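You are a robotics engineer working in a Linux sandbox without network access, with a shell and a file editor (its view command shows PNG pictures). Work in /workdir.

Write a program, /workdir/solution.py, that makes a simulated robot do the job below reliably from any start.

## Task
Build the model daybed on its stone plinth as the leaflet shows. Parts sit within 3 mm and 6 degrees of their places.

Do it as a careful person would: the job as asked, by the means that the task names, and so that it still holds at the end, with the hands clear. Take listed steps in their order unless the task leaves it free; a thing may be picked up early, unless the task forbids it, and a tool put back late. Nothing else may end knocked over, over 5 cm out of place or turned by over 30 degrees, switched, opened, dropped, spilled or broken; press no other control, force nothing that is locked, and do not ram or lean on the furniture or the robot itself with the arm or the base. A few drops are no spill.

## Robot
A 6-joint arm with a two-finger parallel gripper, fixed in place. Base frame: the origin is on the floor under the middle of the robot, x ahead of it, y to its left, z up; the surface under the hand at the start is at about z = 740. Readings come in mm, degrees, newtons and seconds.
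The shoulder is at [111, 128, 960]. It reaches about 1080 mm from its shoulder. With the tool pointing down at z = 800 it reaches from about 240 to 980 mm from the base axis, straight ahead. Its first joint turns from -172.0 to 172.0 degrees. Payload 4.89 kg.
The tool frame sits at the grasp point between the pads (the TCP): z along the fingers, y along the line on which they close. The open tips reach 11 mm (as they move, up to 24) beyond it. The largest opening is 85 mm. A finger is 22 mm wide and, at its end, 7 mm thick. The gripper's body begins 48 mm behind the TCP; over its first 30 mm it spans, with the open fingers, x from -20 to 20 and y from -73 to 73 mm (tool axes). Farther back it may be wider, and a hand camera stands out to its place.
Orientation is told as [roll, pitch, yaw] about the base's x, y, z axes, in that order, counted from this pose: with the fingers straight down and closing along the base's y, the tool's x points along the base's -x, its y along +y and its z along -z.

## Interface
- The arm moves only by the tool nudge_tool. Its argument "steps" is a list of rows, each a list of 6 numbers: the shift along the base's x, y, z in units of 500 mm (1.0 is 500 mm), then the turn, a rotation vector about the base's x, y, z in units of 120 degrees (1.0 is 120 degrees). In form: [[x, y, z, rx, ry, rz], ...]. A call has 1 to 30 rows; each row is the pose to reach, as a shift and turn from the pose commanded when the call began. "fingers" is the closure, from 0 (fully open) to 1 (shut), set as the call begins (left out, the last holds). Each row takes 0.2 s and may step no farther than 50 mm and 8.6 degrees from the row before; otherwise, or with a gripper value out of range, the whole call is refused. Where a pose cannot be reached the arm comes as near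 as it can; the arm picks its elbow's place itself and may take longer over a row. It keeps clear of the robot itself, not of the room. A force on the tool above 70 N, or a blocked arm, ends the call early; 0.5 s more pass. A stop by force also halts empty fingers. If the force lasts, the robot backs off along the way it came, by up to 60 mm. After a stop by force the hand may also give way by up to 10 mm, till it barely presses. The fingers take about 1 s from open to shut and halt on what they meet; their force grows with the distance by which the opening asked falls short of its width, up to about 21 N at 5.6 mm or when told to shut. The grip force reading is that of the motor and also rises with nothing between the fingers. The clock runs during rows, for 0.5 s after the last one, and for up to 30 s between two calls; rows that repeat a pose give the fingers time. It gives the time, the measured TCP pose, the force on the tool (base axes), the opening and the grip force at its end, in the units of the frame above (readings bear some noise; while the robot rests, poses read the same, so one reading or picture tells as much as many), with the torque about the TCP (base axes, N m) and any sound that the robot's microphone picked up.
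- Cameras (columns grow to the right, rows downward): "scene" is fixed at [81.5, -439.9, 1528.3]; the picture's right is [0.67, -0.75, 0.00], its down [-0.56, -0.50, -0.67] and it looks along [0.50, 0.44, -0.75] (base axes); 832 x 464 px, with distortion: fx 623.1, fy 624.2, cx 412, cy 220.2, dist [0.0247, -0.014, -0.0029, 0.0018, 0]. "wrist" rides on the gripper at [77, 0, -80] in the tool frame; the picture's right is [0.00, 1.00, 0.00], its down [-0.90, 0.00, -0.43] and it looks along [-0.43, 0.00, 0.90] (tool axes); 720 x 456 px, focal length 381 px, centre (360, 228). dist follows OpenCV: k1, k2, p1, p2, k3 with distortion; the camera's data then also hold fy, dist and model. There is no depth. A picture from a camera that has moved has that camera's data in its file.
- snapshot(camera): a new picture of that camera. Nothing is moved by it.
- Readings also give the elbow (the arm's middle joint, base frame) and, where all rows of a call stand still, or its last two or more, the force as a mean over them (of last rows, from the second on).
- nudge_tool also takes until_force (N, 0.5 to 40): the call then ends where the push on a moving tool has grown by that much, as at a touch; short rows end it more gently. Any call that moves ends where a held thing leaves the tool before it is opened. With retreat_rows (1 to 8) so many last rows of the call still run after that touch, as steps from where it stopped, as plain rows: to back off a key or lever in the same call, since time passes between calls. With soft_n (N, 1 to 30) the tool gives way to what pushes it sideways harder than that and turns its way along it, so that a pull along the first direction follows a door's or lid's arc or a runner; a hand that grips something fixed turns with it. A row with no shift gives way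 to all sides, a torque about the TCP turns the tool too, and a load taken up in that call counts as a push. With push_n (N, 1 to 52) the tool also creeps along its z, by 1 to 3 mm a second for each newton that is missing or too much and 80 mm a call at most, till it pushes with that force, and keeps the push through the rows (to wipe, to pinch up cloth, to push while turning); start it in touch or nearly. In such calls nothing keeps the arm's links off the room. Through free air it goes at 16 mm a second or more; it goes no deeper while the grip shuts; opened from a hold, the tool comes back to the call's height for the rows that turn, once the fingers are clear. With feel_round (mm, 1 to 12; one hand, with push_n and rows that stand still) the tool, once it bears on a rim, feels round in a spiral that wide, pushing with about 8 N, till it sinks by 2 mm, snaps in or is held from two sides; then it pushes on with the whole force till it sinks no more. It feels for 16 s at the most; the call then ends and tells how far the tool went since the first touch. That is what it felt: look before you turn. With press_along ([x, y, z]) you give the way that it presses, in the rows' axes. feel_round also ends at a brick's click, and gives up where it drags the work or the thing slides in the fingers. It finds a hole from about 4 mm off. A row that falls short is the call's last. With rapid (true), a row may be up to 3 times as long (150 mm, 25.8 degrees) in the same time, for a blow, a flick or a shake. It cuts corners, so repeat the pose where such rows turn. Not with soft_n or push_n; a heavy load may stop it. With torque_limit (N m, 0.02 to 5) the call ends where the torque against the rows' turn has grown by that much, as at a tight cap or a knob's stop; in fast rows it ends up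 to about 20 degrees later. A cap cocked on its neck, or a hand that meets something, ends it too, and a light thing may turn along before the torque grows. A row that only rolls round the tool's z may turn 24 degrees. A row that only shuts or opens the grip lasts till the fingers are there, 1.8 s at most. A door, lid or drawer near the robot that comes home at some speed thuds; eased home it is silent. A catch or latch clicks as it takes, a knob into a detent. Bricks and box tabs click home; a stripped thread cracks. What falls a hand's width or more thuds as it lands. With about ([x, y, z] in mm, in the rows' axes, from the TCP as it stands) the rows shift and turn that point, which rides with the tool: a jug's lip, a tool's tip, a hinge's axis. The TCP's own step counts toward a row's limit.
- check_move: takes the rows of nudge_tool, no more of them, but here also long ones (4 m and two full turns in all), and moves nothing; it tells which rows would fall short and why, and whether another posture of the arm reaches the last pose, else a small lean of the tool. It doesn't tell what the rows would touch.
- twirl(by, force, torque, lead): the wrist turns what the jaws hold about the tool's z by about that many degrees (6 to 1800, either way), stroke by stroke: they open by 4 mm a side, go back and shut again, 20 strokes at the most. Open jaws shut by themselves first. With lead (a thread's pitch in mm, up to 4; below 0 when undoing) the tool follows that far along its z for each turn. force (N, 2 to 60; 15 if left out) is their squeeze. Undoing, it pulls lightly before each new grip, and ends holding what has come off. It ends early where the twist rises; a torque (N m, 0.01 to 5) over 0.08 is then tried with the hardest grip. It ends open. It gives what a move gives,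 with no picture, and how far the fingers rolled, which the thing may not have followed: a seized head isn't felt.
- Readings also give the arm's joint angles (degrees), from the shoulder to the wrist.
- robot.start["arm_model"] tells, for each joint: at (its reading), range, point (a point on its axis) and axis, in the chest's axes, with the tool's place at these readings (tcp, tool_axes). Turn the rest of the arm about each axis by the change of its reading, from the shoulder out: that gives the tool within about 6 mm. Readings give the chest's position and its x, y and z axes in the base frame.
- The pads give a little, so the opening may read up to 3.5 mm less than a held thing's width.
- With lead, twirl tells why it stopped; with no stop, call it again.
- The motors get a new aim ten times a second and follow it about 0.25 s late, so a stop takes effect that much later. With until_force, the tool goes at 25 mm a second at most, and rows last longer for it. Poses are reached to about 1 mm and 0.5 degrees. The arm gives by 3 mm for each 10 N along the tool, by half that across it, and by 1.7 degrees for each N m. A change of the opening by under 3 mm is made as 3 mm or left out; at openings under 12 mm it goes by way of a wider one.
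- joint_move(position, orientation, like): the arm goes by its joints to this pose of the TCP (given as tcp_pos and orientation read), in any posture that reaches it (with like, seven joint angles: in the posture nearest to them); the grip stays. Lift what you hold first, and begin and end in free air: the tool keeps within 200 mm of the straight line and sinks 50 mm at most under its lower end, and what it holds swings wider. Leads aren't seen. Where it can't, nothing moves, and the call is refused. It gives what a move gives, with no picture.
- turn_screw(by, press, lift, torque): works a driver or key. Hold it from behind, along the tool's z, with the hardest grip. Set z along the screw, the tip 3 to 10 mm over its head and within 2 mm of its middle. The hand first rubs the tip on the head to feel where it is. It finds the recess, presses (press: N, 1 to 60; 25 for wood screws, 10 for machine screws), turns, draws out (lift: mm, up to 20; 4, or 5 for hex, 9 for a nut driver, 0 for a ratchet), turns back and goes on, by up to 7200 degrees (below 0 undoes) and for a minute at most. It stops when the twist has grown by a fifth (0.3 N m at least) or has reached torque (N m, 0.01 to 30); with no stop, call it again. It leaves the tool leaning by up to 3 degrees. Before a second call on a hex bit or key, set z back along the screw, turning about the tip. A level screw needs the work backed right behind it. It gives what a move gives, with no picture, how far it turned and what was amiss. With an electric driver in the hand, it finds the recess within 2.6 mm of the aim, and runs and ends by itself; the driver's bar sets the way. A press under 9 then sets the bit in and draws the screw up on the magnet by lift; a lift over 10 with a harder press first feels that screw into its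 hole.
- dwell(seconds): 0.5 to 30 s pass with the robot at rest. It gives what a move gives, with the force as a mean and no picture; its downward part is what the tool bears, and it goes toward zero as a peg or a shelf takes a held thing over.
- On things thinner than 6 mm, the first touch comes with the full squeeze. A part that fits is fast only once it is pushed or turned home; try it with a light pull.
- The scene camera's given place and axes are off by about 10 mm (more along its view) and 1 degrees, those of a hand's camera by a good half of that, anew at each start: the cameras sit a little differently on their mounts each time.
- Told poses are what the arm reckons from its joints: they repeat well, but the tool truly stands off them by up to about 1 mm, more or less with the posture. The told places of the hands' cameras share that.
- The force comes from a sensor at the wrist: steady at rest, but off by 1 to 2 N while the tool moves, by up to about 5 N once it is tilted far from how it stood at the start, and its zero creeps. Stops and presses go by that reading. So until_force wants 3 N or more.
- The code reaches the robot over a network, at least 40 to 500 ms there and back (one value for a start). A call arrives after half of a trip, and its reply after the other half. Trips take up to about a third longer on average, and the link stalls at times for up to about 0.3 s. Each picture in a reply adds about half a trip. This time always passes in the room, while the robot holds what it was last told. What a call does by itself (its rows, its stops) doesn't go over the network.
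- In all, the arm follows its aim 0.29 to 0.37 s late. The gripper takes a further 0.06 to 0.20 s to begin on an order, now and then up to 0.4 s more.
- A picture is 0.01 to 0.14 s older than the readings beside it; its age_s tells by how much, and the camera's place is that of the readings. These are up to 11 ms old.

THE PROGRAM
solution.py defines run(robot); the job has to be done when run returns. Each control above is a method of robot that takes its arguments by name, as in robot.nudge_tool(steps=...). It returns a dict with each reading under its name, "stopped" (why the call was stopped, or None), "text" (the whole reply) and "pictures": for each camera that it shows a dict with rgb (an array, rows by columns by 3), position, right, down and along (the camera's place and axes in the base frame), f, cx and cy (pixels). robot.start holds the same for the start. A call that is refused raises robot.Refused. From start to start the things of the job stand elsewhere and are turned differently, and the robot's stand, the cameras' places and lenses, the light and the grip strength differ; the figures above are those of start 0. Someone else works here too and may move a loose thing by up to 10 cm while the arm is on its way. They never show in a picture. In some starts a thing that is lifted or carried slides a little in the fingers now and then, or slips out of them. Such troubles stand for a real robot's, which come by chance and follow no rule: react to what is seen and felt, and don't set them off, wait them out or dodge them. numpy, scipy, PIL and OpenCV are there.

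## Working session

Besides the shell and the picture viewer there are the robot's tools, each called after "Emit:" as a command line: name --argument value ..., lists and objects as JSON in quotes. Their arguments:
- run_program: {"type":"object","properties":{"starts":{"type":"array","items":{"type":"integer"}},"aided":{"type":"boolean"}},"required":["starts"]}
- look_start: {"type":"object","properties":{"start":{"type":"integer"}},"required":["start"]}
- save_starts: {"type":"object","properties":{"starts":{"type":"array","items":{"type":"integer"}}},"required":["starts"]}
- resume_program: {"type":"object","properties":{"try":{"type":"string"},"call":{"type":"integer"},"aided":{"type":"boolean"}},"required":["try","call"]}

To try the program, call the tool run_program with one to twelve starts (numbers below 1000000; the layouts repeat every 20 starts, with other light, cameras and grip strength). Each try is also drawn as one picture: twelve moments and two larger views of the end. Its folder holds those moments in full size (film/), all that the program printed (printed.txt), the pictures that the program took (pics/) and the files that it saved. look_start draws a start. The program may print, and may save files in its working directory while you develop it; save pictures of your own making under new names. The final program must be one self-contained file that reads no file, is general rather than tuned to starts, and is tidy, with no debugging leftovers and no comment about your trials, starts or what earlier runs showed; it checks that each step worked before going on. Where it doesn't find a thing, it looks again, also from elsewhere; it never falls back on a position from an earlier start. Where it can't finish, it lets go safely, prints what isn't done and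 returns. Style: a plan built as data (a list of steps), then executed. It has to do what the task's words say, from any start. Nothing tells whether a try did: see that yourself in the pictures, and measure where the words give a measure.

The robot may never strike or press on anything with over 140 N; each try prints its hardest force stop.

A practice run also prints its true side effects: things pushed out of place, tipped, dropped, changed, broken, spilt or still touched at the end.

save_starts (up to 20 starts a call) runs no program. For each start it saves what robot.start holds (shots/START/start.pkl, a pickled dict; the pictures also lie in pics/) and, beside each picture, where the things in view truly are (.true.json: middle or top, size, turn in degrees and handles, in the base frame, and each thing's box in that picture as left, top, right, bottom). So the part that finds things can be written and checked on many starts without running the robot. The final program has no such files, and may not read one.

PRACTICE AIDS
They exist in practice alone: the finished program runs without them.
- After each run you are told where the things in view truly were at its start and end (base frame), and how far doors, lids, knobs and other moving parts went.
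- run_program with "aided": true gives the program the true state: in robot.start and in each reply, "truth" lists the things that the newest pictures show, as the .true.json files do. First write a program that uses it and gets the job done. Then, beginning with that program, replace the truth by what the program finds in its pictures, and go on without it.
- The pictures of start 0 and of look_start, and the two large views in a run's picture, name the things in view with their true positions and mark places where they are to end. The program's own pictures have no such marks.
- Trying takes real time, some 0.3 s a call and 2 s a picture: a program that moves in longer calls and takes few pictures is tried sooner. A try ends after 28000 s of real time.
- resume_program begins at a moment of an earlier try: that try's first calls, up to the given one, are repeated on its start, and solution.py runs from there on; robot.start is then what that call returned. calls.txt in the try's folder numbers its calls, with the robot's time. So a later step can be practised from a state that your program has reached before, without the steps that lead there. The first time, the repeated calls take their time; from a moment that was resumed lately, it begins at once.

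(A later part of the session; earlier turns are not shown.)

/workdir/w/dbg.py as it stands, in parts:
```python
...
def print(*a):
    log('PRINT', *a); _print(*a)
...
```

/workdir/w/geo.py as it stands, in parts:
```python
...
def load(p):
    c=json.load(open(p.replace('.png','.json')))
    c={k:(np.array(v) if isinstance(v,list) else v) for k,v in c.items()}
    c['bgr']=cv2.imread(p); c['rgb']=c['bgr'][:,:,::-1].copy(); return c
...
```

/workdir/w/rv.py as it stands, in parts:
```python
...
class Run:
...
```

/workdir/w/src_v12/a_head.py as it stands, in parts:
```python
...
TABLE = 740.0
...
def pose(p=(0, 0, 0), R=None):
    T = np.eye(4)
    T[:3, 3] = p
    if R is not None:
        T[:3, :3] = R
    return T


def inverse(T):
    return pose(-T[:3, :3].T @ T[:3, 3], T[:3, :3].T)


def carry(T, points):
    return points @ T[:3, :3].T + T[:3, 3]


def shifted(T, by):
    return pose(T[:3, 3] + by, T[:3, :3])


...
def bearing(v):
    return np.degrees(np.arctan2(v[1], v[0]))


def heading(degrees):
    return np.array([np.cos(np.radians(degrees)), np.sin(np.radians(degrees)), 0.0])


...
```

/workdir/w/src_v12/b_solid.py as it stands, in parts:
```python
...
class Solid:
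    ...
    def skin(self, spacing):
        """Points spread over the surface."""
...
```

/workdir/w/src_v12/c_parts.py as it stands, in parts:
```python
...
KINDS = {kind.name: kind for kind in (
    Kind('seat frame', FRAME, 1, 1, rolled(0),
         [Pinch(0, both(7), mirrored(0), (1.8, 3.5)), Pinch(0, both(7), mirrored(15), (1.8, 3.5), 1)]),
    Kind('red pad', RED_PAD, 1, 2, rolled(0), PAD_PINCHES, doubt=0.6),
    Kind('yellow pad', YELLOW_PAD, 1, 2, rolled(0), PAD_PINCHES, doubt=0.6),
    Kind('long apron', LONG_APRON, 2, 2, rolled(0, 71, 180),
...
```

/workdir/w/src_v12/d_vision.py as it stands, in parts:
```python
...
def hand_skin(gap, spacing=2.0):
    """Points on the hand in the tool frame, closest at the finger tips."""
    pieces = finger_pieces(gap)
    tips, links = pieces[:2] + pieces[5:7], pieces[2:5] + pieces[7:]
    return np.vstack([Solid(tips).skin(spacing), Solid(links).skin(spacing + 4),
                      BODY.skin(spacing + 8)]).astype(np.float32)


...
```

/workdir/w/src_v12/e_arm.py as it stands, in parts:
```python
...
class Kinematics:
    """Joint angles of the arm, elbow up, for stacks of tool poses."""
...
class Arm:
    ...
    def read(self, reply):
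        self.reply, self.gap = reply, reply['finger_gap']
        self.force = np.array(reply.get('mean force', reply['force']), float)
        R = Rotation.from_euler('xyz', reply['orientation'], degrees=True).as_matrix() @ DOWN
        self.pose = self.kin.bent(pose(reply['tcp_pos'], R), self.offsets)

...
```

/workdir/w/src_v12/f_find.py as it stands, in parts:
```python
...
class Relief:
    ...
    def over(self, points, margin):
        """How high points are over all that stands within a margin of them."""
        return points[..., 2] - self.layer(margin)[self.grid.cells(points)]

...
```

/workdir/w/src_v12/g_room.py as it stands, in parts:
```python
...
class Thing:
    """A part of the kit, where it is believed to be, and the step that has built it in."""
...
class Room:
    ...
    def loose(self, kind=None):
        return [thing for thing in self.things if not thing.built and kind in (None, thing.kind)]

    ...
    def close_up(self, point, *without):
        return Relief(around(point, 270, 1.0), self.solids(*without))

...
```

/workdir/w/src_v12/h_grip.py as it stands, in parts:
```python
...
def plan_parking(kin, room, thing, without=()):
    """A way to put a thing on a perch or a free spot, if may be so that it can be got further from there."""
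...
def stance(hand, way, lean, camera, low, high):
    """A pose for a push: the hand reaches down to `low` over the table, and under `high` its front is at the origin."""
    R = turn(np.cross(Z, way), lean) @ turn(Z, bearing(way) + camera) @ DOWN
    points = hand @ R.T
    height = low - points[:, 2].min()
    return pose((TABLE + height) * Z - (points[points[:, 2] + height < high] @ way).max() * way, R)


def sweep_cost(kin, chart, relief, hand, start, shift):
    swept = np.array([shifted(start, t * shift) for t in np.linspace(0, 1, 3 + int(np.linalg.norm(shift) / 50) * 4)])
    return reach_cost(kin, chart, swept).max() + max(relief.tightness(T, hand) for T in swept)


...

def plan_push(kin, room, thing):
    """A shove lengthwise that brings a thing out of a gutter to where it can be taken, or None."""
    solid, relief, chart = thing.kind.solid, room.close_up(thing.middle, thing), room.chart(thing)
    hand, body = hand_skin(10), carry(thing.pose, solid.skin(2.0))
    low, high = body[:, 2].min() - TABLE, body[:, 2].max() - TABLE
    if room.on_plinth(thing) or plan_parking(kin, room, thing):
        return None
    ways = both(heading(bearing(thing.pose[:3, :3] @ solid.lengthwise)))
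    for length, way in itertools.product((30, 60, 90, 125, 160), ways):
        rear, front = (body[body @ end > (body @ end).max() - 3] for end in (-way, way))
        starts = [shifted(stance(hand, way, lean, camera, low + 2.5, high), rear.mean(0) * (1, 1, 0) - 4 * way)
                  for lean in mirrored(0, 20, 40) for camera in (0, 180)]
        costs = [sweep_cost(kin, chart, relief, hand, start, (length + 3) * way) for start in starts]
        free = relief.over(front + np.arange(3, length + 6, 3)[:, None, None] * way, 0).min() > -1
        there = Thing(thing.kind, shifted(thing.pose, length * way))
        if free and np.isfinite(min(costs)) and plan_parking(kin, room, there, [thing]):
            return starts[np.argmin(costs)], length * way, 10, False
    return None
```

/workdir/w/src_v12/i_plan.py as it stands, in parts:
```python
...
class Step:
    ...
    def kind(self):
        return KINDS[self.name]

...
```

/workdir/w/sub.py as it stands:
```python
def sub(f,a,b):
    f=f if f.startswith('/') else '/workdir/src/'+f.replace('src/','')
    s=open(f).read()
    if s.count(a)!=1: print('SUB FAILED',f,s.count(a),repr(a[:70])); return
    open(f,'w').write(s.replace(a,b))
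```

Emit:
run_program --starts '[250,251,252,253,254,255,256,257,258,259]'

```text
start 250: the program ran to its end; ended at 927 s after 550 calls; force stops 0; side effects: none; picture: runs/078_start250/film.png
truly, at the start (base frame, mm): stone plinth middle [518.0, 143.0, 748.0], turned 178.0 degrees; model leg middle [569.0, -282.0, 770.0], turned 113.0 degrees; model leg middle [718.0, -76.0, 770.0], turned -57.0 degrees; model leg middle [536.0, 22.0, 770.0], turned 143.0 degrees; model leg middle [795.0, -138.0, 773.0], turned 68.0 degrees; short apron middle [764.0, -269.0, 751.0], turned -13.0 degrees; long apron middle [700.0, 83.0, 756.0], turned -90.0 degrees; short apron middle [732.0, -177.0, 751.0], turned -80.0 degrees; long apron middle [750.0, 83.0, 756.0], turned -90.0 degrees; seat frame middle [659.0, 289.0, 746.0], turned 1.0 degrees; yellow model pad middle [715.0, 412.0, 746.0], turned -5.0 degrees; red model pad middle [464.0, 374.0, 746.0], turned 82.0 degrees; model backrest middle [805.0, 83.0, 764.0], turned -90.0 degrees; model armrest middle [555.0, -166.0, 760.0], turned 0.0 degrees; model armrest middle [555.0, -212.0, 760.0], turned 0.0 degrees; model bolster middle [390.0, -2.0, 747.0], turned -103.0 degrees
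truly, at the end (base frame, mm): stone plinth middle [518.0, 143.0, 748.0], turned 178.0 degrees; model leg middle [413.0, 102.0, 776.0], turned -2.0 degrees; model leg middle [621.0, 95.0, 776.0], turned -92.0 degrees; long apron middle [517.0, 98.0, 785.0], turned -2.0 degrees; short apron middle [414.0, 147.0, 785.0], turned -92.0 degrees; seat frame middle [519.0, 144.0, 802.0], turned 178.0 degrees; yellow model pad middle [520.0, 163.0, 810.0], turned -2.0 degrees; red model pad middle [519.0, 126.0, 810.0], turned -2.0 degrees; model backrest middle [518.0, 97.0, 820.0], turned -2.0 degrees; model armrest middle [625.0, 146.0, 816.0], turned -92.0 degrees; model armrest middle [413.0, 152.0, 816.0], turned -91.0 degrees; model bolster middle [433.0, 146.0, 823.0], turned 177.0 degrees; model cushion middle [568.0, 144.0, 823.0], turned -92.0 degrees; model bolster middle [605.0, 141.0, 823.0], turned -2.0 degrees; model cushion middle [469.0, 147.0, 823.0], turned -2.0 degrees; model table middle [519.0, 144.0, 828.0], turned -2.0 degrees
Trying again: the bolster is not in the fingers

start 251: the program ran to its end; ended at 969 s after 485 calls; force stops 0; side effects: none; picture: runs/078_start251/film.png
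truly, at the start (base frame, mm): stone plinth middle [663.0, 35.0, 748.0], turned 17.0 degrees; model leg middle [864.0, -127.0, 770.0], turned -71.0 degrees; model leg middle [812.0, -228.0, 770.0], turned -146.0 degrees; model leg middle [994.0, -231.0, 770.0], turned -110.0 degrees; model leg middle [541.0, -136.0, 770.0], turned -103.0 degrees; short apron middle [872.0, -299.0, 751.0], turned -149.0 degrees; long apron middle [850.0, 33.0, 756.0], turned -90.0 degrees; short apron middle [1069.0, -281.0, 751.0], turned 7.0 degrees; long apron middle [900.0, 33.0, 756.0], turned -90.0 degrees; seat frame middle [751.0, 256.0, 746.0], turned -6.0 degrees; yellow model pad middle [721.0, 366.0, 746.0], turned 0.0 degrees; red model pad middle [668.0, 427.0, 746.0], turned -1.0 degrees; model backrest middle [955.0, 33.0, 764.0], turned -90.0 degrees; model armrest middle [705.0, -216.0, 760.0], turned 0.0 degrees; model armrest middle [705.0, -262.0, 760.0], turned 0.0 degrees; model bolster middle [597.0, -193.0, 747.0], turned 3.0 degrees
truly, at the end (base frame, mm): stone plinth middle [663.0, 35.0, 748.0], turned 17.0 degrees; model leg middle [776.0, 22.0, 776.0], turned 17.0 degrees; model leg middle [551.0, 48.0, 776.0], turned 17.0 degrees; model leg middle [577.0, -38.0, 776.0], turned -73.0 degrees; short apron middle [563.0, 4.0, 785.0], turned 107.0 degrees; seat frame middle [664.0, 35.0, 802.0], turned 17.0 degrees; yellow model pad middle [670.0, 17.0, 810.0], turned 17.0 degrees; red model pad middle [659.0, 53.0, 810.0], turned 17.0 degrees; model backrest middle [650.0, 80.0, 820.0], turned -163.0 degrees; model armrest middle [767.0, 61.0, 816.0], turned 107.0 degrees; model armrest middle [564.0, 0.0, 816.0], turned 107.0 degrees; model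 bolster middle [581.0, 10.0, 823.0], turned 17.0 degrees; model cushion middle [711.0, 49.0, 823.0], turned 106.0 degrees; model bolster middle [746.0, 60.0, 823.0], turned -163.0 degrees; model cushion middle [616.0, 19.0, 823.0], turned 107.0 degrees; model table middle [663.0, 35.0, 828.0], turned -163.0 degrees

start 252: the program ran to its end; ended at 1090 s after 541 calls; force stops 0; side effects: none; picture: runs/078_start252/film.png
truly, at the start (base frame, mm): stone plinth middle [646.0, 180.0, 748.0], turned -91.0 degrees; model leg middle [771.0, -88.0, 770.0], turned 142.0 degrees; model leg middle [518.0, 201.0, 770.0], turned 101.0 degrees; model leg middle [857.0, 40.0, 770.0], turned -105.0 degrees; model leg middle [801.0, -208.0, 770.0], turned 168.0 degrees; short apron middle [958.0, -109.0, 751.0], turned 95.0 degrees; long apron middle [750.0, 183.0, 756.0], turned -90.0 degrees; short apron middle [865.0, -42.0, 761.0], turned -90.0 degrees; long apron middle [800.0, 183.0, 756.0], turned -90.0 degrees; seat frame middle [661.0, 404.0, 746.0], turned -1.0 degrees; yellow model pad middle [741.0, 526.0, 746.0], turned 176.0 degrees; red model pad middle [437.0, 469.0, 746.0], turned -40.0 degrees; model backrest middle [855.0, 183.0, 764.0], turned -90.0 degrees; model armrest middle [605.0, -66.0, 760.0], turned 0.0 degrees; model armrest middle [605.0, -112.0, 760.0], turned 0.0 degrees; model bolster middle [440.0, -128.0, 747.0], turned 176.0 degrees
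truly, at the end (base frame, mm): stone plinth middle [646.0, 180.0, 748.0], turned -91.0 degrees; long apron middle [692.0, 178.0, 785.0], turned 89.0 degrees; seat frame middle [647.0, 180.0, 802.0], turned -91.0 degrees; yellow model pad middle [627.0, 180.0, 810.0], turned 89.0 degrees; red model pad middle [665.0, 180.0, 810.0], turned 90.0 degrees; model backrest middle [694.0, 179.0, 820.0], turned 89.0 degrees; model armrest middle [643.0, 286.0, 816.0], turned -1.0 degrees; model armrest middle [641.0, 74.0, 816.0], turned -1.0 degrees; model bolster middle [646.0, 94.0, 823.0], turned -91.0 degrees; model cushion middle [646.0, 229.0, 823.0], turned 89.0 degrees; model bolster middle [647.0, 266.0, 823.0], turned 90.0 degrees; model cushion middle [646.0, 129.0, 823.0], turned -91.0 degrees; model table middle [647.0, 180.0, 828.0], turned -91.0 degrees; daybed leaflet middle [995.0, 251.0, 873.0], turned -92.0 degrees
Trying again: the seat frame is not in the fingers
Trying again: the bolster is not in the fingers

start 253: the program ran to its end; ended at 874 s after 529 calls; force stops 0; side effects: none; picture: runs/078_start253/film.png
truly, at the start (base frame, mm): stone plinth middle [441.0, -386.0, 748.0], turned -2.0 degrees; model leg middle [373.0, -817.0, 770.0], turned 132.0 degrees; model leg middle [467.0, -715.0, 749.0], turned -146.0 degrees; model leg middle [175.0, -543.0, 770.0], turned 13.0 degrees; model leg middle [253.0, -450.0, 770.0], turned -70.0 degrees; short apron middle [347.0, -735.0, 751.0], turned -141.0 degrees; long apron middle [589.0, -542.0, 756.0], turned -135.0 degrees; short apron middle [511.0, -783.0, 761.0], turned -135.0 degrees; long apron middle [624.0, -578.0, 756.0], turned -135.0 degrees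; seat frame middle [690.0, -324.0, 746.0], turned -41.0 degrees; yellow model pad middle [737.0, -217.0, 746.0], turned -47.0 degrees; red model pad middle [855.0, -249.0, 746.0], turned -48.0 degrees; model backrest middle [663.0, -617.0, 764.0], turned -135.0 degrees; model armrest middle [310.0, -616.0, 760.0], turned -45.0 degrees; model armrest middle [278.0, -648.0, 760.0], turned -45.0 degrees; model bolster middle [537.0, -886.0, 747.0], turned -162.0 degrees
truly, at the end (base frame, mm): stone plinth middle [441.0, -386.0, 748.0], turned -2.0 degrees; model leg middle [543.0, -435.0, 776.0], turned 177.0 degrees; model leg middle [335.0, -427.0, 776.0], turned -2.0 degrees; model leg middle [338.0, -337.0, 776.0], turned 88.0 degrees; short apron middle [336.0, -383.0, 785.0], turned 88.0 degrees; seat frame middle [440.0, -387.0, 802.0], turned -2.0 degrees; yellow model pad middle [440.0, -406.0, 810.0], turned -2.0 degrees; red model pad middle [440.0, -368.0, 810.0], turned -2.0 degrees; model backrest middle [442.0, -340.0, 820.0], turned -2.0 degrees; model armrest middle [546.0, -395.0, 816.0], turned 88.0 degrees; model armrest middle [334.0, -388.0, 816.0], turned 88.0 degrees; model bolster middle [526.0, -389.0, 823.0], turned -2.0 degrees; model cushion middle [490.0, -388.0, 823.0], turned -1.0 degrees; model bolster middle [354.0, -384.0, 823.0], turned 178.0 degrees; model cushion middle [390.0, -384.0, 823.0], turned 88.0 degrees; model table middle [440.0, -386.0, 828.0], turned -2.0 degrees
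Trying again: the cushion is not in the fingers

start 254: the program ran to its end; ended at 864 s after 458 calls; force stops 0; side effects: none; picture: runs/078_start254/film.png
truly, at the start (base frame, mm): stone plinth middle [633.0, 52.0, 748.0], turned -90.0 degrees; model leg middle [926.0, -234.0, 770.0], turned 118.0 degrees; model leg middle [650.0, -109.0, 770.0], turned 4.0 degrees; model leg middle [417.0, -38.0, 770.0], turned 29.0 degrees; model leg middle [694.0, -333.0, 770.0], turned 172.0 degrees; short apron middle [815.0, -192.0, 761.0], turned -90.0 degrees; long apron middle [836.0, 273.0, 751.0], turned -106.0 degrees; short apron middle [912.0, -284.0, 751.0], turned -165.0 degrees; long apron middle [800.0, 33.0, 756.0], turned -90.0 degrees; seat frame middle [644.0, 258.0, 746.0], turned 0.0 degrees; yellow model pad middle [662.0, 373.0, 746.0], turned -1.0 degrees; model backrest middle [855.0, 33.0, 764.0], turned -90.0 degrees; model armrest middle [605.0, -216.0, 760.0], turned 0.0 degrees; model armrest middle [605.0, -262.0, 760.0], turned 0.0 degrees; model bolster middle [702.0, -233.0, 747.0], turned -131.0 degrees; model cushion middle [774.0, -342.0, 747.0], turned -36.0 degrees
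truly, at the end (base frame, mm): stone plinth middle [633.0, 52.0, 748.0], turned -90.0 degrees; model leg middle [679.0, -52.0, 776.0], turned 90.0 degrees; model leg middle [588.0, 156.0, 776.0], turned 0.0 degrees; model leg middle [589.0, -53.0, 776.0], turned 90.0 degrees; short apron middle [634.0, -53.0, 785.0], turned -180.0 degrees; long apron middle [588.0, 52.0, 785.0], turned 90.0 degrees; seat frame middle [634.0, 52.0, 802.0], turned -90.0 degrees; yellow model pad middle [615.0, 52.0, 810.0], turned -90.0 degrees; red model pad middle [653.0, 53.0, 810.0], turned 90.0 degrees; model backrest middle [681.0, 53.0, 820.0], turned -90.0 degrees; model armrest middle [628.0, -54.0, 816.0], turned 0.0 degrees; model armrest middle [628.0, 158.0, 816.0], turned 0.0 degrees; model bolster middle [634.0, -34.0, 823.0], turned -90.0 degrees; model cushion middle [634.0, 3.0, 823.0], turned 180.0 degrees; model bolster middle [633.0, 139.0, 823.0], turned -90.0 degrees; model cushion middle [634.0, 102.0, 823.0], turned 90.0 degrees

start 255: the program ran to its end; ended at 934 s after 502 calls; force stops 0; side effects: none; picture: runs/078_start255/film.png
truly, at the start (base frame, mm): stone plinth middle [612.0, 182.0, 748.0], turned -175.0 degrees; model leg middle [708.0, 51.0, 770.0], turned -180.0 degrees; model leg middle [799.0, -116.0, 770.0], turned 47.0 degrees; model leg middle [827.0, -76.0, 770.0], turned 110.0 degrees; short apron middle [865.0, -42.0, 761.0], turned -90.0 degrees; long apron middle [800.0, 183.0, 756.0], turned -90.0 degrees; short apron middle [915.0, -42.0, 761.0], turned -90.0 degrees; long apron middle [850.0, 183.0, 756.0], turned -90.0 degrees; seat frame middle [722.0, 378.0, 746.0], turned 5.0 degrees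; yellow model pad middle [681.0, 525.0, 746.0], turned 2.0 degrees; red model pad middle [663.0, 595.0, 746.0], turned -4.0 degrees; model backrest middle [905.0, 183.0, 764.0], turned -90.0 degrees; model armrest middle [655.0, -66.0, 760.0], turned 0.0 degrees; model armrest middle [655.0, -112.0, 760.0], turned 0.0 degrees; model bolster middle [514.0, 39.0, 747.0], turned 7.0 degrees; model cushion middle [581.0, -184.0, 747.0], turned 71.0 degrees
truly, at the end (base frame, mm): stone plinth middle [612.0, 182.0, 748.0], turned -175.0 degrees; model leg middle [720.0, 146.0, 776.0], turned -85.0 degrees; model leg middle [504.0, 217.0, 776.0], turned -175.0 degrees; model leg middle [513.0, 127.0, 776.0], turned 96.0 degrees; short apron middle [508.0, 172.0, 785.0], turned 95.0 degrees; long apron middle [617.0, 137.0, 785.0], turned 5.0 degrees; seat frame middle [612.0, 182.0, 802.0], turned -175.0 degrees; yellow model pad middle [611.0, 202.0, 810.0], turned 5.0 degrees; red model pad middle [615.0, 164.0, 810.0], turned 5.0 degrees; model backrest middle [617.0, 135.0, 820.0], turned -175.0 degrees; model armrest middle [506.0, 178.0, 816.0], turned -85.0 degrees; model armrest middle [718.0, 196.0, 816.0], turned -85.0 degrees; model bolster middle [527.0, 174.0, 823.0], turned -175.0 degrees; model cushion middle [662.0, 186.0, 823.0], turned -175.0 degrees; model bolster middle [698.0, 190.0, 823.0], turned 5.0 degrees; model cushion middle [563.0, 178.0, 823.0], turned 6.0 degrees
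Trying again: the fingers met something over the seat frame

start 256: the program ran to its end; ended at 1454 s after 659 calls; force stops 0; side effects: none; picture: runs/078_start256/film.png
truly, at the start (base frame, mm): stone plinth middle [572.0, 163.0, 748.0], turned -92.0 degrees; model leg middle [412.0, -49.0, 770.0], turned 130.0 degrees; model leg middle [419.0, -181.0, 770.0], turned 111.0 degrees; model leg middle [721.0, -65.0, 770.0], turned -44.0 degrees; model leg middle [441.0, 220.0, 770.0], turned 39.0 degrees; short apron middle [939.0, -98.0, 751.0], turned 3.0 degrees; long apron middle [700.0, 183.0, 756.0], turned -90.0 degrees; short apron middle [814.0, -183.0, 751.0], turned 18.0 degrees; long apron middle [750.0, 183.0, 756.0], turned -90.0 degrees; seat frame middle [509.0, 454.0, 746.0], turned 170.0 degrees; yellow model pad middle [796.0, 492.0, 746.0], turned 177.0 degrees; red model pad middle [631.0, 583.0, 746.0], turned -1.0 degrees; model backrest middle [805.0, 183.0, 764.0], turned -90.0 degrees; model armrest middle [555.0, -66.0, 760.0], turned 0.0 degrees; model armrest middle [555.0, -112.0, 760.0], turned 0.0 degrees; model bolster middle [664.0, -115.0, 747.0], turned 85.0 degrees
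truly, at the end (base frame, mm): stone plinth middle [572.0, 163.0, 748.0], turned -92.0 degrees; model leg middle [613.0, 57.0, 776.0], turned -92.0 degrees; model leg middle [532.0, 269.0, 776.0], turned 178.0 degrees; model leg middle [523.0, 61.0, 776.0], turned 88.0 degrees; long apron middle [618.0, 161.0, 785.0], turned 88.0 degrees; short apron middle [568.0, 58.0, 785.0], turned -2.0 degrees; long apron middle [527.0, 165.0, 785.0], turned 88.0 degrees; seat frame middle [572.0, 162.0, 802.0], turned -92.0 degrees; yellow model pad middle [553.0, 164.0, 810.0], turned -92.0 degrees; red model pad middle [590.0, 161.0, 810.0], turned -92.0 degrees; model backrest middle [619.0, 161.0, 820.0], turned -92.0 degrees; model armrest middle [571.0, 268.0, 816.0], turned -2.0 degrees; model armrest middle [562.0, 57.0, 816.0], turned -2.0 degrees; model bolster middle [576.0, 249.0, 823.0], turned 88.0 degrees; model cushion middle [570.0, 112.0, 823.0], turned -1.0 degrees; model bolster middle [568.0, 77.0, 823.0], turned -92.0 degrees
Trying again: the short apron is not in the fingers
Trying again: the seat frame is not in the fingers
Trying again: the yellow pad is not in the fingers
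Trying again: the low table is not in the fingers
Trying again: the low table is not in the fingers

start 257: the program ran to its end; ended at 1086 s after 638 calls; force stops 0; side effects: none; picture: runs/078_start257/film.png
truly, at the start (base frame, mm): stone plinth middle [733.0, 28.0, 748.0], turned -88.0 degrees; model leg middle [868.0, -151.0, 770.0], turned 19.0 degrees; model leg middle [599.0, 65.0, 770.0], turned 21.0 degrees; model leg middle [819.0, -256.0, 770.0], turned -97.0 degrees; model leg middle [801.0, -208.0, 770.0], turned 77.0 degrees; short apron middle [807.0, -323.0, 751.0], turned -38.0 degrees; long apron middle [850.0, 33.0, 756.0], turned -90.0 degrees; short apron middle [930.0, -319.0, 751.0], turned 127.0 degrees; long apron middle [900.0, 33.0, 756.0], turned -90.0 degrees; seat frame middle [715.0, 249.0, 746.0], turned -7.0 degrees; yellow model pad middle [742.0, 367.0, 746.0], turned -179.0 degrees; red model pad middle [694.0, 439.0, 746.0], turned 7.0 degrees; model backrest middle [955.0, 33.0, 764.0], turned -90.0 degrees; model armrest middle [705.0, -216.0, 760.0], turned 0.0 degrees; model armrest middle [705.0, -262.0, 760.0], turned 0.0 degrees; model bolster middle [614.0, -48.0, 747.0], turned -177.0 degrees
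truly, at the end (base frame, mm): stone plinth middle [733.0, 28.0, 748.0], turned -88.0 degrees; model leg middle [691.0, -78.0, 776.0], turned -178.0 degrees; model leg middle [781.0, -75.0, 776.0], turned 92.0 degrees; model leg middle [684.0, 131.0, 776.0], turned 92.0 degrees; short apron middle [736.0, -76.0, 785.0], turned -178.0 degrees; seat frame middle [732.0, 28.0, 802.0], turned -88.0 degrees; yellow model pad middle [713.0, 28.0, 810.0], turned -88.0 degrees; red model pad middle [752.0, 29.0, 810.0], turned 92.0 degrees; model backrest middle [779.0, 30.0, 820.0], turned 92.0 degrees; model armrest middle [731.0, -78.0, 816.0], turned 2.0 degrees; model armrest middle [723.0, 134.0, 816.0], turned 2.0 degrees; model bolster middle [730.0, 113.0, 823.0], turned -88.0 degrees; model cushion middle [730.0, 78.0, 823.0], turned 2.0 degrees; model bolster middle [735.0, -58.0, 823.0], turned 92.0 degrees; model cushion middle [734.0, -22.0, 823.0], turned 91.0 degrees; model table middle [731.0, 28.0, 828.0], turned 92.0 degrees
Trying again: the bolster is not in the fingers
Trying again: the cushion is not in the fingers
Trying again: the cushion is not in the fingers
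Trying again: there is no way to take the cushion
Trying again: there is no way to take the cushion
Trying again: there is no way to take the cushion

start 258: the program ran to its end; ended at 854 s after 502 calls; force stops 0; side effects: none; picture: runs/078_start258/film.png
truly, at the start (base frame, mm): stone plinth middle [467.0, -364.0, 748.0], turned -64.0 degrees; model leg middle [312.0, -587.0, 764.0], turned -35.0 degrees; model leg middle [494.0, -801.0, 773.0], turned -30.0 degrees; model leg middle [297.0, -733.0, 770.0], turned 55.0 degrees; model leg middle [249.0, -503.0, 770.0], turned 32.0 degrees; short apron middle [476.0, -747.0, 761.0], turned -135.0 degrees; long apron middle [589.0, -542.0, 756.0], turned -135.0 degrees; short apron middle [183.0, -736.0, 751.0], turned -33.0 degrees; long apron middle [624.0, -578.0, 756.0], turned -135.0 degrees; seat frame middle [684.0, -320.0, 746.0], turned -43.0 degrees; yellow model pad middle [738.0, -217.0, 746.0], turned -46.0 degrees; red model pad middle [801.0, -178.0, 746.0], turned -43.0 degrees; model backrest middle [663.0, -617.0, 764.0], turned -135.0 degrees; model armrest middle [310.0, -616.0, 760.0], turned -45.0 degrees; model armrest middle [278.0, -648.0, 760.0], turned -45.0 degrees; model bolster middle [353.0, -803.0, 747.0], turned 72.0 degrees
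truly, at the end (base frame, mm): stone plinth middle [467.0, -365.0, 748.0], turned -64.0 degrees; model leg middle [471.0, -478.0, 776.0], turned -64.0 degrees; model leg middle [462.0, -252.0, 776.0], turned 26.0 degrees; model leg middle [381.0, -291.0, 776.0], turned -154.0 degrees; short apron middle [421.0, -271.0, 785.0], turned 26.0 degrees; long apron middle [426.0, -385.0, 785.0], turned -64.0 degrees; seat frame middle [467.0, -366.0, 802.0], turned -64.0 degrees; yellow model pad middle [449.0, -375.0, 810.0], turned -64.0 degrees; red model pad middle [484.0, -358.0, 810.0], turned -64.0 degrees; model backrest middle [509.0, -345.0, 820.0], turned -64.0 degrees; model armrest middle [508.0, -463.0, 816.0], turned 26.0 degrees; model armrest middle [416.0, -272.0, 816.0], turned 26.0 degrees; model bolster middle [428.0, -288.0, 823.0], turned 116.0 degrees; model cushion middle [444.0, -320.0, 823.0], turned -154.0 degrees; model bolster middle [504.0, -443.0, 823.0], turned -64.0 degrees; model cushion middle [488.0, -411.0, 823.0], turned 115.0 degrees

start 259: the program ran to its end; ended at 795 s after 483 calls; force stops 0; side effects: none; picture: runs/078_start259/film.png
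truly, at the start (base frame, mm): stone plinth middle [628.0, 35.0, 748.0], turned -90.0 degrees; model leg middle [524.0, 99.0, 770.0], turned 155.0 degrees; model leg middle [684.0, -232.0, 770.0], turned -123.0 degrees; model leg middle [508.0, -297.0, 770.0], turned 20.0 degrees; model leg middle [512.0, -83.0, 770.0], turned -43.0 degrees; short apron middle [682.0, -345.0, 751.0], turned -6.0 degrees; long apron middle [750.0, 33.0, 756.0], turned -90.0 degrees; short apron middle [865.0, -192.0, 761.0], turned -90.0 degrees; long apron middle [800.0, 33.0, 756.0], turned -90.0 degrees; seat frame middle [555.0, 302.0, 746.0], turned 176.0 degrees; yellow model pad middle [797.0, 284.0, 746.0], turned 116.0 degrees; red model pad middle [610.0, 428.0, 746.0], turned 11.0 degrees; model backrest middle [855.0, 33.0, 764.0], turned -90.0 degrees; model armrest middle [605.0, -216.0, 760.0], turned 0.0 degrees; model armrest middle [605.0, -262.0, 760.0], turned 0.0 degrees; model bolster middle [881.0, -324.0, 747.0], turned -112.0 degrees
truly, at the end (base frame, mm): stone plinth middle [628.0, 35.0, 748.0], turned -90.0 degrees; model leg middle [583.0, 139.0, 776.0], turned 1.0 degrees; model leg middle [674.0, -69.0, 776.0], turned 90.0 degrees; model leg middle [584.0, -69.0, 776.0], turned 90.0 degrees; short apron middle [629.0, -70.0, 785.0], turned 0.0 degrees; long apron middle [583.0, 35.0, 785.0], turned 91.0 degrees; seat frame middle [629.0, 35.0, 802.0], turned -89.0 degrees; yellow model pad middle [609.0, 34.0, 810.0], turned 91.0 degrees; red model pad middle [647.0, 35.0, 810.0], turned -89.0 degrees; model backrest middle [676.0, 36.0, 820.0], turned -89.0 degrees; model armrest middle [625.0, -71.0, 816.0], turned 1.0 degrees; model armrest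 middle [623.0, 141.0, 816.0], turned 1.0 degrees; model bolster middle [630.0, -51.0, 823.0], turned -89.0 degrees; model cushion middle [628.0, 86.0, 823.0], turned 90.0 degrees; model bolster middle [628.0, 121.0, 823.0], turned -89.0 degrees; model cushion middle [629.0, -15.0, 823.0], turned -89.0 degrees
```

```bash
cd /workdir && ls runs/078_start257; grep -n "STEP cushion" -A3 runs/078_start257/log.txt | head -3; awk '/STEP cushion/{f=1} f' runs/078_start257/log.txt | grep -v "model\|miss \|check [bl]\|check arm" | cut -c1-150 | grep -v "^[a-z]" | head -90
```

```text
calls.txt
film
film.png
log.txt
pics
printed.txt
solution.py
state.pkl
285: 616.5 #121 STEP cushion (-50 0 76) from [ 720. -365.  746.] cost 0.1 w36 tip[0, 0, 3] tilt 0/0 gaps 54/48 drop 0.0
286- 623.7 #122     confirm [-0.16 -0.61 -0.15] 0.60 0.70
287- 628.2 #122     took short -0.15 error [-0.63 -0.45 -0.15] gap 35.70 force [ 0.47 -0.23 -0.49]
 616.5 #121 STEP cushion (-50 0 76) from [ 720. -365.  746.] cost 0.1 w36 tip[0, 0, 3] tilt 0/0 gaps 54/48 drop 0.0
 623.7 #122     confirm [-0.16 -0.61 -0.15] 0.60 0.70
 628.2 #122     took short -0.15 error [-0.63 -0.45 -0.15] gap 35.70 force [ 0.47 -0.23 -0.49]
 647.3 #127   !stopped stopped in row 3: the force on the tool changed by as much as was asked; the commanded pose now lies on the row's line, as far 
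 647.3 #127     in short 0.61 force [ 0.  -0.5  0.2] at [-0.33  0.12  0.61  0.22 -0.28 -0.36]
 650.5 #128     inspect [-0.22 -0.12  0.41 -0.31 -0.27  0.04] 0.49 0.53
 650.5 #128 STEP cushion (50 0 76) from [1034. -188.  746.] cost 2.2 w36 tip[-5, 0, 5] tilt 20/20 gaps 54/48 drop 0.0
 655.5 #129     confirm [0.58 0.2  0.03] 0.16 0.65
 660.4 #129     took short 0.38 error [-0.07  0.32  0.33] gap 35.70 force [ 1.41 -1.17 -0.62]
 666.5 #130   !stopped stopped in row 19: the held thing left the tool; the commanded pose is now the measured one
 666.5 #130   !short 41.12 0.38 , -60.0]
 666.5 #130   !travel [-0.37 -0.09 41.12 -0.   -0.   -0.  ] [-0.8  1.2  0. ] t: 666.5
 666.5 #130   !lost cushion [733.27 -21.92 886.02] goal [733.5  -21.75 815.35] gap 0.00
 668.2 #130 PRINT Trying again: the cushion is not in the fingers
 683.0 #134   check cushion [733.5  -21.75 820.95] [-18.92   2.74  -6.56  -0.    -0.    -0.74] -0.07
 683.0 #134   found cushion [827.06 -34.37 749.01] 106 tilt 0 0.81
 683.0 #134     seated 0.50 [-0.46  0.   -0.54  0.   -0.    0.61]
 683.0 #134     seated 0.59 [-0.51 -0.03  0.62  0.    0.   -0.06]
 683.0 #134   check cushion [730.48  78.19 820.73] [-0.44 -0.15  0.95  0.   -0.   -0.18] 0.70
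 683.0 #134     seated 0.66 [-0.44 -0.15  0.95  0.   -0.   -0.18]
 683.0 #134     seated 0.61 [ 0.37 -0.4  -0.01  0.    0.   -0.39]
 683.0 #134   missing []
 683.0 #134 STEP cushion (50 0 76) None
 683.0 #134   park cushion from [827. -34. 749.] cost 3.3 w42 tip[-4, -4, 6] tilt 10/10 gaps 54/54 drop 0
 693.5 #135     confirm [ 0.73  0.07 -0.06] 2.44 0.47
 698.5 #135   !short 5.86 0.44 58.4]
 698.5 #135     took short 0.34 error [-1.25 -0.59  5.53] gap 22.50 force [0.95 0.01 5.35]
 699.8 #135   !stopped stopped in row 4: the held thing left the tool; the commanded pose is now the measured one
 699.8 #135   !short 6.02 0.45 .0]
 699.8 #135   !lost cushion [826.36 -34.16 803.17] goal [576. 228. 740.] gap 0.00
 701.3 #135 PRINT Trying again: the cushion is not in the fingers
 719.5 #139   found cushion [824.77 -51.16 749.04] 111 tilt 0 0.73
 719.5 #139     seated 0.41 [-0.6  -0.19 -0.4  -0.17 -0.19  0.32]
 719.5 #139   check cushion [730.35  78.35 820.84] [-0.57 -0.24  0.86 -0.    0.   -0.5 ] 0.58
 719.5 #139     seated 0.48 [-0.57 -0.24  0.86 -0.    0.   -0.5 ]
 719.5 #139     seated 0.49 [ 0.29 -0.49  0.   -0.    0.   -0.33]
 719.5 #139   missing []
 719.5 #139 STEP cushion (50 0 76) None
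 719.5 #139 PRINT Trying again: there is no way to take the cushion
 739.7 #143   check cushion [824.77 -51.16 749.04] [ 0.37  0.26 -1.12 -0.   -0.   -5.08] 0.77
 739.7 #143     seated 0.46 [-0.77 -0.04 -0.61 -0.    0.    0.48]
 739.7 #143     seated 0.39 [-1.69  2.5  -1.3  -0.    0.    4.4 ]
 739.7 #143   check cushion [730.33  78.22 820.9 ] [-0.34 -0.37  1.21 -0.   -0.   -0.6 ] 0.56
 739.7 #143     seated 0.40 [-0.34 -0.37  1.21 -0.    0.   -0.6 ]
 739.7 #143     seated 0.52 [ 0.32 -0.27  0.5  -0.    0.    0.54]
 739.7 #143   missing []
 739.7 #143 STEP cushion (50 0 76) None
 739.7 #143 PRINT Trying again: there is no way to take the cushion
 760.6 #147   check cushion [825.14 -50.89 747.92] [  1.32  -0.87   0.33  -6.71 -10.88   1.05] 0.70
 760.6 #147     seated 0.41 [-0.71  0.04 -0.48 -0.    0.    0.34]
 760.6 #147   check cushion [730.39  78.18 820.94] [-0.67  0.11  0.89  0.    0.   -0.46] 0.63
 760.6 #147     seated 0.41 [-0.67  0.11  0.89  0.    0.   -0.46]
 760.6 #147     seated 0.54 [ 0.25 -0.3  -0.15 -0.    0.   -0.2 ]
 760.6 #147   missing []
 760.6 #147 STEP cushion (50 0 76) None
 760.6 #147 PRINT Trying again: there is no way to take the cushion
 785.2 #151   check cushion [825.39 -51.12 748.11] [-2.35  0.51  1.59  6.27 11.15  3.57] 0.76
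 785.2 #151     seated 0.41 [-0.82 -0.54 -0.6  -1.36  1.15  0.68]
 785.2 #151   check cushion [730.34  78.29 820.96] [-0.55 -0.12  0.68 -0.    0.   -0.34] 0.61
 785.2 #151     seated 0.53 [-0.55 -0.12  0.68 -0.    0.01 -0.34]
 785.2 #151     seated 0.57 [ 0.32 -0.43  0.17  0.    0.01 -0.32]
 785.2 #151   missing []
 785.2 #151 STEP cushion (50 0 76) None
 785.2 #151   park cushion from [824. -51. 750.] cost 5.7 w42 tip[5, 4, 8] tilt 22/22 gaps 60/54 drop 5
 792.2 #152     confirm [0.85 1.   0.13] 2.88 0.69
 797.5 #152     took short -0.25 error [-0.65 -0.34 -0.31] gap 41.60 force [-1.26  2.93  0.03]
 806.9 #154   !stopped stopped in row 7: the force on the tool changed by as much as was asked; the commanded pose now lies on the row's line, as far 
 806.9 #154     set down [-0.   -0.17 -0.53] [-0.2  1.7 -0.1]
 824.0 #158   check cushion [ 564.   -252.14  750.07] [ 0.89 -1.89 -4.85 -0.    0.   -1.1 ] 0.71
 824.0 #158   missing []
 824.0 #158 STEP cushion (50 0 76) from [ 565. -254.  746.] cost 0.2 w36 tip[0, 0, 3] tilt 0/0 gaps 54/48 drop 0.0
 830.1 #159     confirm [-0.32 -0.3  -0.09] 1.43 0.63
 834.6 #159     took short -0.20 error [ 0.11 -0.19 -0.1 ] gap 35.90 force [ 1.15 -0.06 -0.23]
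 850.3 #163   !stopped stopped in row 3: the force on the tool changed by as much as was asked; the commanded pose now lies on the row's line, as far 
 850.3 #163     in short 0.33 force [ 1.3  0.1 -0.2] at [ 0.21 -0.49  0.33  0.06  0.32  0.37]
 853.3 #164     inspect [ 0.74 -0.35  0.36 -0.29 -0.06 -0.1 ] 0.42 0.54
 853.3 #164 STEP bolster (-86 0 76) None
 853.3 #164   park cushion from [730.  78. 821.] cost 0.1 w36 tip[0, 0, 3] tilt 0/0 gaps 54/48 drop 0
 858.2 #165     confirm [-0.09  0.18  0.02] 0.00 0.50
 862.7 #165     took short 0.26 error [0.15 0.2  0.26] gap 35.70 force [ 1.26 -0.33 -0.05]
 874.9 #167   !stopped stopped in row 7: the force on the tool changed by as much as was asked; the commanded pose now lies on the row's line, as far 
 874.9 #167     set down [-0.21  0.3  -0.25] [ 1.3 -0.2  0. ]
 889.5 #171   check cushion [563.79 156.28 745.35] [-0.23  0.34  0.01 -0.    0.    0.06] 0.78
 889.5 #171   missing []
 889.5 #171 STEP bolster (-86 0 76) from [727. 117. 821.] cost 0.2 w16 tip[0, 0, 6] tilt 0/0 gaps 34/28 drop 0.0
 894.5 #172     confirm [ 2.17 -1.72  0.02] 4.59 0.58
 899.2 #172     took short 0.09 error [-0.53 -0.02  0.09] gap 16.00 force [ 1.01 -0.29 -0.26]
 908.6 #176   !stopped stopped in row 3: the force on the tool changed by as much as was asked; the commanded pose now lies on the row's line, as far 
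 908.6 #176     in short -0.94 force [ 1.  -0.2 -0.1] at [ 0.67  0.09 -0.94  0.2  -0.09 -0.21]
 911.8 #177     inspect [-0.09  0.52 -0.04 -0.1   0.48 -0.33] 0.50 0.55
```

```bash
cd /workdir && python3 - <<'E'
s=open('src/h_grip.py').read()
i=s.index('def plan_push(')
s=s[:i]+'''def plan_push(kin, room, thing):
    """A shove lengthwise or along the holders that brings a thing out of a gutter to where it can be taken, or None."""
    solid, relief, chart = thing.kind.solid, room.close_up(thing.middle, thing), room.chart(thing)
    hand, body = hand_skin(10), carry(thing.pose, solid.skin(3.0))
    low, high = body[:, 2].min() - TABLE, body[:, 2].max() - TABLE
    if low > 5 or plan_parking(kin, room, thing):
        return None
    bearings = [bearing(thing.pose[:3, :3] @ solid.lengthwise)] + [bearing(axis) for axis in room.bench[:3, :2].T]
    for length, way in itertools.product((30, 60, 90, 125, 160), [s * heading(b) for b in bearings for s in (-1, 1)]):
        swept = body + np.arange(3, length + 6, 3)[:, None, None] * way
        if relief.over(swept, 0).min() < min(relief.over(body, 0).min(), 0) - 1:
            continue
        in_line = body[np.abs((body - thing.middle) @ np.cross(Z, way)) < 11]
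        rear = thing.middle * (1, 1, 0) + (((in_line - thing.middle) @ way).min() - 4) * way
        starts = [shifted(stance(hand, way, lean, camera, low + 2.5, high), rear)
                  for lean in mirrored(0, 20, 40) for camera in (0, 180)]
        costs = [sweep_cost(kin, chart, relief, hand, start, (length + 3) * way) for start in starts]
        there = Thing(thing.kind, shifted(thing.pose, length * way))
        if np.isfinite(min(costs)) and plan_parking(kin, room, there, [thing]):
            return starts[np.argmin(costs)], length * way, 10, False
    return None


'''
open('src/h_grip.py','w').write(s)
E
./build.sh w/dbg.py; python3 w/t81.py; cat > w/t87.py <<'E'
import sys; sys.argv=sys.argv[:1]
exec(open('/workdir/w/mc.py').read().split("if __name__=='__main__':\n    RS")[0])
R=Run('078_start257'); kin=Kinematics(pickle.load(open('/workdir/shots/17/start.pkl','rb')))
for n in (140,144,148):
    room=R.room(n)
    th=room.loose(KINDS['cushion'])[0]; t=time.time(); p=plan_push(kin,room,th); print(th.middle,carry(inverse(room.bench),th.middle),carry(inverse(room.plinth),th.middle),p and (p[0][:3,2:].round(2).tolist(),room.bench[:3,:3].T@p[1]),time.time()-t)
E
python3 w/t87.py; python3 w/pm.py 078_start257 2 0.8 137 138
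```

```text
[ 486.17 -644.14  744.  ] (array([[  -0.68,    0.73,    0.  ,  571.48],
       [   0.73,    0.68,    0.  , -735.5 ],
       [   0.  ,    0.  ,   -1.  ,  767.  ],
       [   0.  ,    0.  ,    0.  ,    1.  ]]), array([-85.32,  91.36,   0.  ]), 10, False) 27.2697491645813
[824.77 -51.16 749.04] [  84.58 -130.07    9.49] [82.51 90.14  9.8 ] None 4.673259496688843
[825.14 -50.89 747.92] [  84.32 -129.7     8.37] [82.19 90.48  8.61] None 0.9940047264099121
[825.39 -51.12 748.11] [  84.55 -129.45    8.56] [82.34 90.71  8.76] None 0.9508144855499268
```

View /workdir/w/a.png

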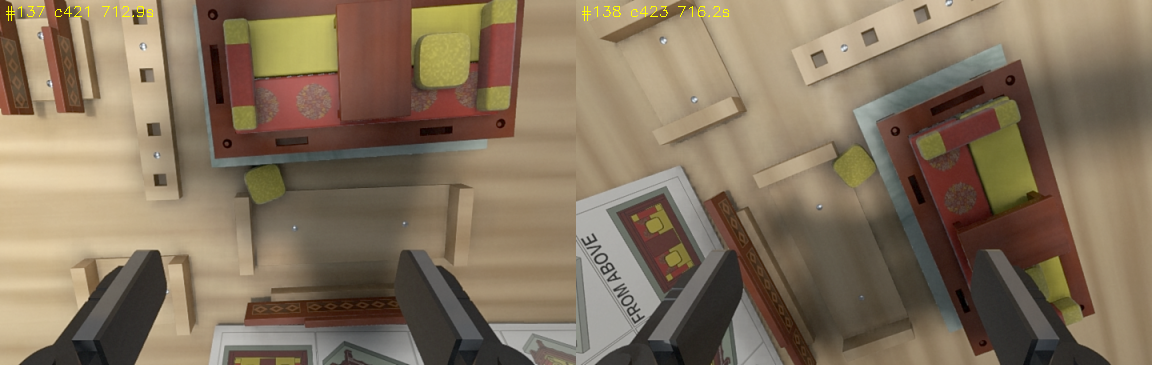

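```bash
cd /workdir && cat > w/t87.py <<'E'
import sys; sys.argv=sys.argv[:1]
exec(open('/workdir/w/mc.py').read().split("if __name__=='__main__':\n    RS")[0])
R=Run('078_start257'); kin=Kinematics(pickle.load(open('/workdir/shots/17/start.pkl','rb')))
for n in (140,148):
    room=R.room(n)
    thing=room.loose(KINDS['cushion'])[0]
    solid, relief, chart = thing.kind.solid, room.close_up(thing.middle, thing), room.chart(thing)
    hand, body = hand_skin(10), carry(thing.pose, solid.skin(3.0))
    low, high = body[:, 2].min() - TABLE, body[:, 2].max() - TABLE
    print(low,high,plan_parking(kin, room, thing),relief.over(body,0).min())
    bearings = [bearing(thing.pose[:3, :3] @ solid.lengthwise)] + [bearing(axis) for axis in room.bench[:3, :2].T]
    for length, way in itertools.product((30, 60), [s * heading(b) for b in bearings for s in (-1, 1)]):
        swept = body + np.arange(3, length + 6, 3)[:, None, None] * way
        in_line = body[np.abs((body - thing.middle) @ np.cross(Z, way)) < 11]
        rear = thing.middle * (1, 1, 0) + (((in_line - thing.middle) @ way).min() - 4) * way
        starts = [shifted(stance(hand, way, lean, camera, low + 2.5, high), rear)
                  for lean in mirrored(0, 20, 40) for camera in (0, 180)]
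        costs = [sweep_cost(kin, chart, relief, hand, start, (length + 3) * way) for start in starts]
        there = Thing(thing.kind, shifted(thing.pose, length * way))
        print(length,(room.bench[:3,:3].T@way).round(1),relief.over(swept,0).min().round(1),np.round(costs,1),bool(plan_parking(kin, room, there, [thing])))
E
python3 w/t87.py
```

```text
3.4444023284953573 14.644595170032176 None -7.399014513497605
30 [0.9 0.4 0. ] -18.1 [inf inf inf inf inf inf inf inf inf inf] True
30 [-0.9 -0.4 -0. ] -11.8 [inf inf inf inf inf inf inf inf inf inf] True
30 [-1. -0. -0.] -7.4 [inf inf inf inf inf inf inf inf inf inf] True
30 [1. 0. 0.] -18.1 [inf inf inf inf inf inf inf inf inf inf] True
30 [-0. -1.  0.] -66.9 [inf inf inf inf inf inf inf inf inf inf] False
30 [ 0.  1. -0.] -18.1 [inf inf inf inf inf inf inf inf inf inf] True
60 [0.9 0.4 0. ] -18.1 [inf inf inf inf inf inf inf inf inf inf] True
60 [-0.9 -0.4 -0. ] -63.8 [inf inf inf inf inf inf inf inf inf inf] False
60 [-1. -0. -0.] -7.4 [inf inf inf inf inf inf inf inf inf inf] True
60 [1. 0. 0.] -18.1 [inf inf inf inf inf inf inf inf inf inf] True
60 [-0. -1.  0.] -86.3 [inf inf inf inf inf inf inf inf inf inf] False
60 [ 0.  1. -0.] -18.1 [inf inf inf inf inf inf inf inf inf inf] True
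-1.5627457550754116 18.057418647049417 None -1.5627457550754116
30 [1.  0.3 0. ] -20.6 [inf inf inf inf inf inf inf inf inf inf] True
30 [-1.  -0.3 -0. ] -16.9 [inf inf inf inf inf inf inf inf inf inf] True
30 [-1. -0. -0.] -1.6 [inf inf inf inf inf inf inf inf inf inf] True
30 [1. 0. 0.] -19.2 [inf inf inf inf inf inf inf inf inf inf] True
30 [-0. -1.  0.] -68.9 [inf inf inf inf inf inf inf inf inf inf] False
30 [ 0.  1. -0.] -18.8 [inf inf inf inf inf inf inf inf inf inf] False
60 [1.  0.3 0. ] -20.6 [inf inf inf inf inf inf inf inf inf inf] True
60 [-1.  -0.3 -0. ] -65.0 [inf inf inf inf inf inf inf inf inf inf] False
60 [-1. -0. -0.] -1.6 [inf inf inf inf inf inf inf inf inf inf] True
60 [1. 0. 0.] -19.2 [inf inf inf inf inf inf inf inf inf inf] True
60 [-0. -1.  0.] -90.9 [inf inf inf inf inf inf inf inf inf inf] False
60 [ 0.  1. -0.] -18.8 [inf inf inf inf inf inf inf inf inf inf] True
```

```bash
cd /workdir && python3 - <<'E'
s=open('src/h_grip.py').read()
i=s.index('def plan_push(')
s=s[:i]+'''def plan_push(kin, room, thing):
    """A shove lengthwise or along the holders that brings a thing out of a gutter to where it can be taken, or None."""
    solid, relief, chart = thing.kind.solid, room.close_up(thing.middle, thing), room.chart(thing)
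    hand, body = hand_skin(10), carry(thing.pose, solid.skin(3.0))
    low, high = max(body[:, 2].min() - TABLE, 0), body[:, 2].max() - TABLE
    if low > 5 or plan_parking(kin, room, thing):
        return None
    bearings = [bearing(thing.pose[:3, :3] @ solid.lengthwise)] + [bearing(axis) for axis in room.bench[:3, :2].T]
    for length, way in itertools.product((30, 60, 90, 125, 160), [s * heading(b) for b in bearings for s in (-1, 1)]):
        swept, across = body + np.arange(3, length + 6, 3)[:, None, None] * way, np.cross(Z, way)
        if relief.over(swept, 0).min() < min(relief.over(body, 0).min(), 0) - 1:
            continue
        in_line = body[np.abs((body - thing.middle) @ across) < 11]
        rear = thing.middle * (1, 1, 0) + (((in_line - thing.middle) @ way).min() - 4) * way
        starts = [shifted(stance(hand, way, lean, camera, low + 2.5, high), rear + aside * across)
                  for aside in (0, -8, 8) for lean in mirrored(0, 20, 40) for camera in range(0, 360, 90)]
        costs = [sweep_cost(kin, chart, relief, hand, start, (length + 3) * way) for start in starts]
        there = Thing(thing.kind, shifted(thing.pose, length * way))
        if np.isfinite(min(costs)) and plan_parking(kin, room, there, [thing]):
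            return starts[np.argmin(costs)], length * way, 10, False
    return None


'''
open('src/h_grip.py','w').write(s)
E
./build.sh w/dbg.py; python3 w/t81.py; cat > w/t87.py <<'E'
import sys; sys.argv=sys.argv[:1]
exec(open('/workdir/w/mc.py').read().split("if __name__=='__main__':\n    RS")[0])
R=Run('078_start257'); kin=Kinematics(pickle.load(open('/workdir/shots/17/start.pkl','rb')))
for n in (140,144,148):
    room=R.room(n)
    th=room.loose(KINDS['cushion'])[0]; t=time.time(); p=plan_push(kin,room,th); print(th.middle,carry(inverse(room.bench),th.middle),p and ((inverse(room.bench)@p[0])[:3].round(2).tolist(),room.bench[:3,:3].T@p[1]),time.time()-t)
E
python3 w/t87.py; grep -n -A16 "def tightness" src/*.py
```

```text
[ 486.17 -644.14  744.  ] (array([[  -0.68,    0.73,    0.  ,  577.33],
       [   0.73,    0.68,    0.  , -730.04],
       [   0.  ,    0.  ,   -1.  ,  767.  ],
       [   0.  ,    0.  ,    0.  ,    1.  ]]), array([-85.32,  91.36,   0.  ]), 10, False) 25.737757444381714
[824.77 -51.16 749.04] [  84.58 -130.07    9.49] None 4.671260356903076
[825.14 -50.89 747.92] [  84.32 -129.7     8.37] None 1.5496833324432373
[825.39 -51.12 748.11] [  84.55 -129.45    8.56] None 1.7071430683135986
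src/f_find.py:79:    def tightness(self, T, points):
src/f_find.py-80-        """The cost of bringing a body straight down to a pose; infinite if it would touch."""
src/f_find.py-81-        world = carry(T, points)
src/f_find.py-82-        return next((cost for margin, cost in ((6, 0), (3, 0.4), (1.2, 1.2))
src/f_find.py-83-                     if self.over(world, margin).min() > 1.0), np.inf)
src/f_find.py-84-
src/f_find.py-85-
src/f_find.py-86-def spot_plinth(view):
src/f_find.py-87-    """The pose of the largest patch of stone in a view, and whether it has the plinth's size."""
src/f_find.py-88-    grid = Grid((-200, -900), (1000, 700), 2.5)
src/f_find.py-89-    stone = grid.warp(view, view.unmasked(2), TABLE + 14)[..., 0] > 0.5
src/f_find.py-90-    stone = cv2.morphologyEx(stone.astype(np.uint8), cv2.MORPH_OPEN, np.ones((5, 5), np.uint8))
src/f_find.py-91-    count, labels, stats, _ = cv2.connectedComponentsWithStats(stone)
src/f_find.py-92-    found = []
src/f_find.py-93-    for label in range(1, count):
src/f_find.py-94-        points = grid.points(*np.nonzero(labels == label))[:, :2].astype(np.float32)
src/f_find.py-95-        (x, y), size, angle = cv2.minAreaRect(points)
```

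```bash
cd /workdir && python3 - <<'E'
exec(open('w/sub.py').read())
sub('h_grip.py',"""        swept, across = body + np.arange(3, length + 6, 3)[:, None, None] * way, np.cross(Z, way)
""","""        swept = body + np.arange(3, length + 6, 3)[:, None, None] * way
""")
sub('h_grip.py',"@ across) < 11]","@ np.cross(Z, way)) < 11]")
sub('h_grip.py',"""high), rear + aside * across)
                  for aside in (0, -8, 8) for lean""","""high), rear)
                  for lean""")
E
./build.sh w/dbg.py && (timeout 560 python3 w/mc.py 20000 8 > w/mc_a.txt 2>&1 &) ; timeout 560 python3 w/mc.py 21000 8 > w/mc_b.txt 2>&1; sleep 10; grep -c "^ok" w/mc_a.txt w/mc_b.txt; grep -hv "^ok" w/mc_a.txt w/mc_b.txt | cut -c1-200; grep -h "shove" w/mc_a.txt w/mc_b.txt | grep -v "pad\|frame" | cut -c1-160
```

```text
w/mc_a.txt:159
w/mc_b.txt:160
FAIL 20095 L 17 cushion way plinth [ 38. -26.  92.] yaw -104 up [-0.  -0.8  0.6] M3 TROUBLE 3s
ok   20092 L 16 bolster model plinth [-73.  -5.  83.] yaw 78 up [ 0. -0.  1.] M0 shove M0 1s
ok   21033 L 16 bolster model plinth [-107.   14.   76.] yaw 92 up [-0. -1. -0.] p:bolst0 M0 shove M0 4s
ok   21058 L 16 bolster model plinth [-69.   2.  83.] yaw 125 up [0. 0. 1.] M0 shove M0 1s
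```

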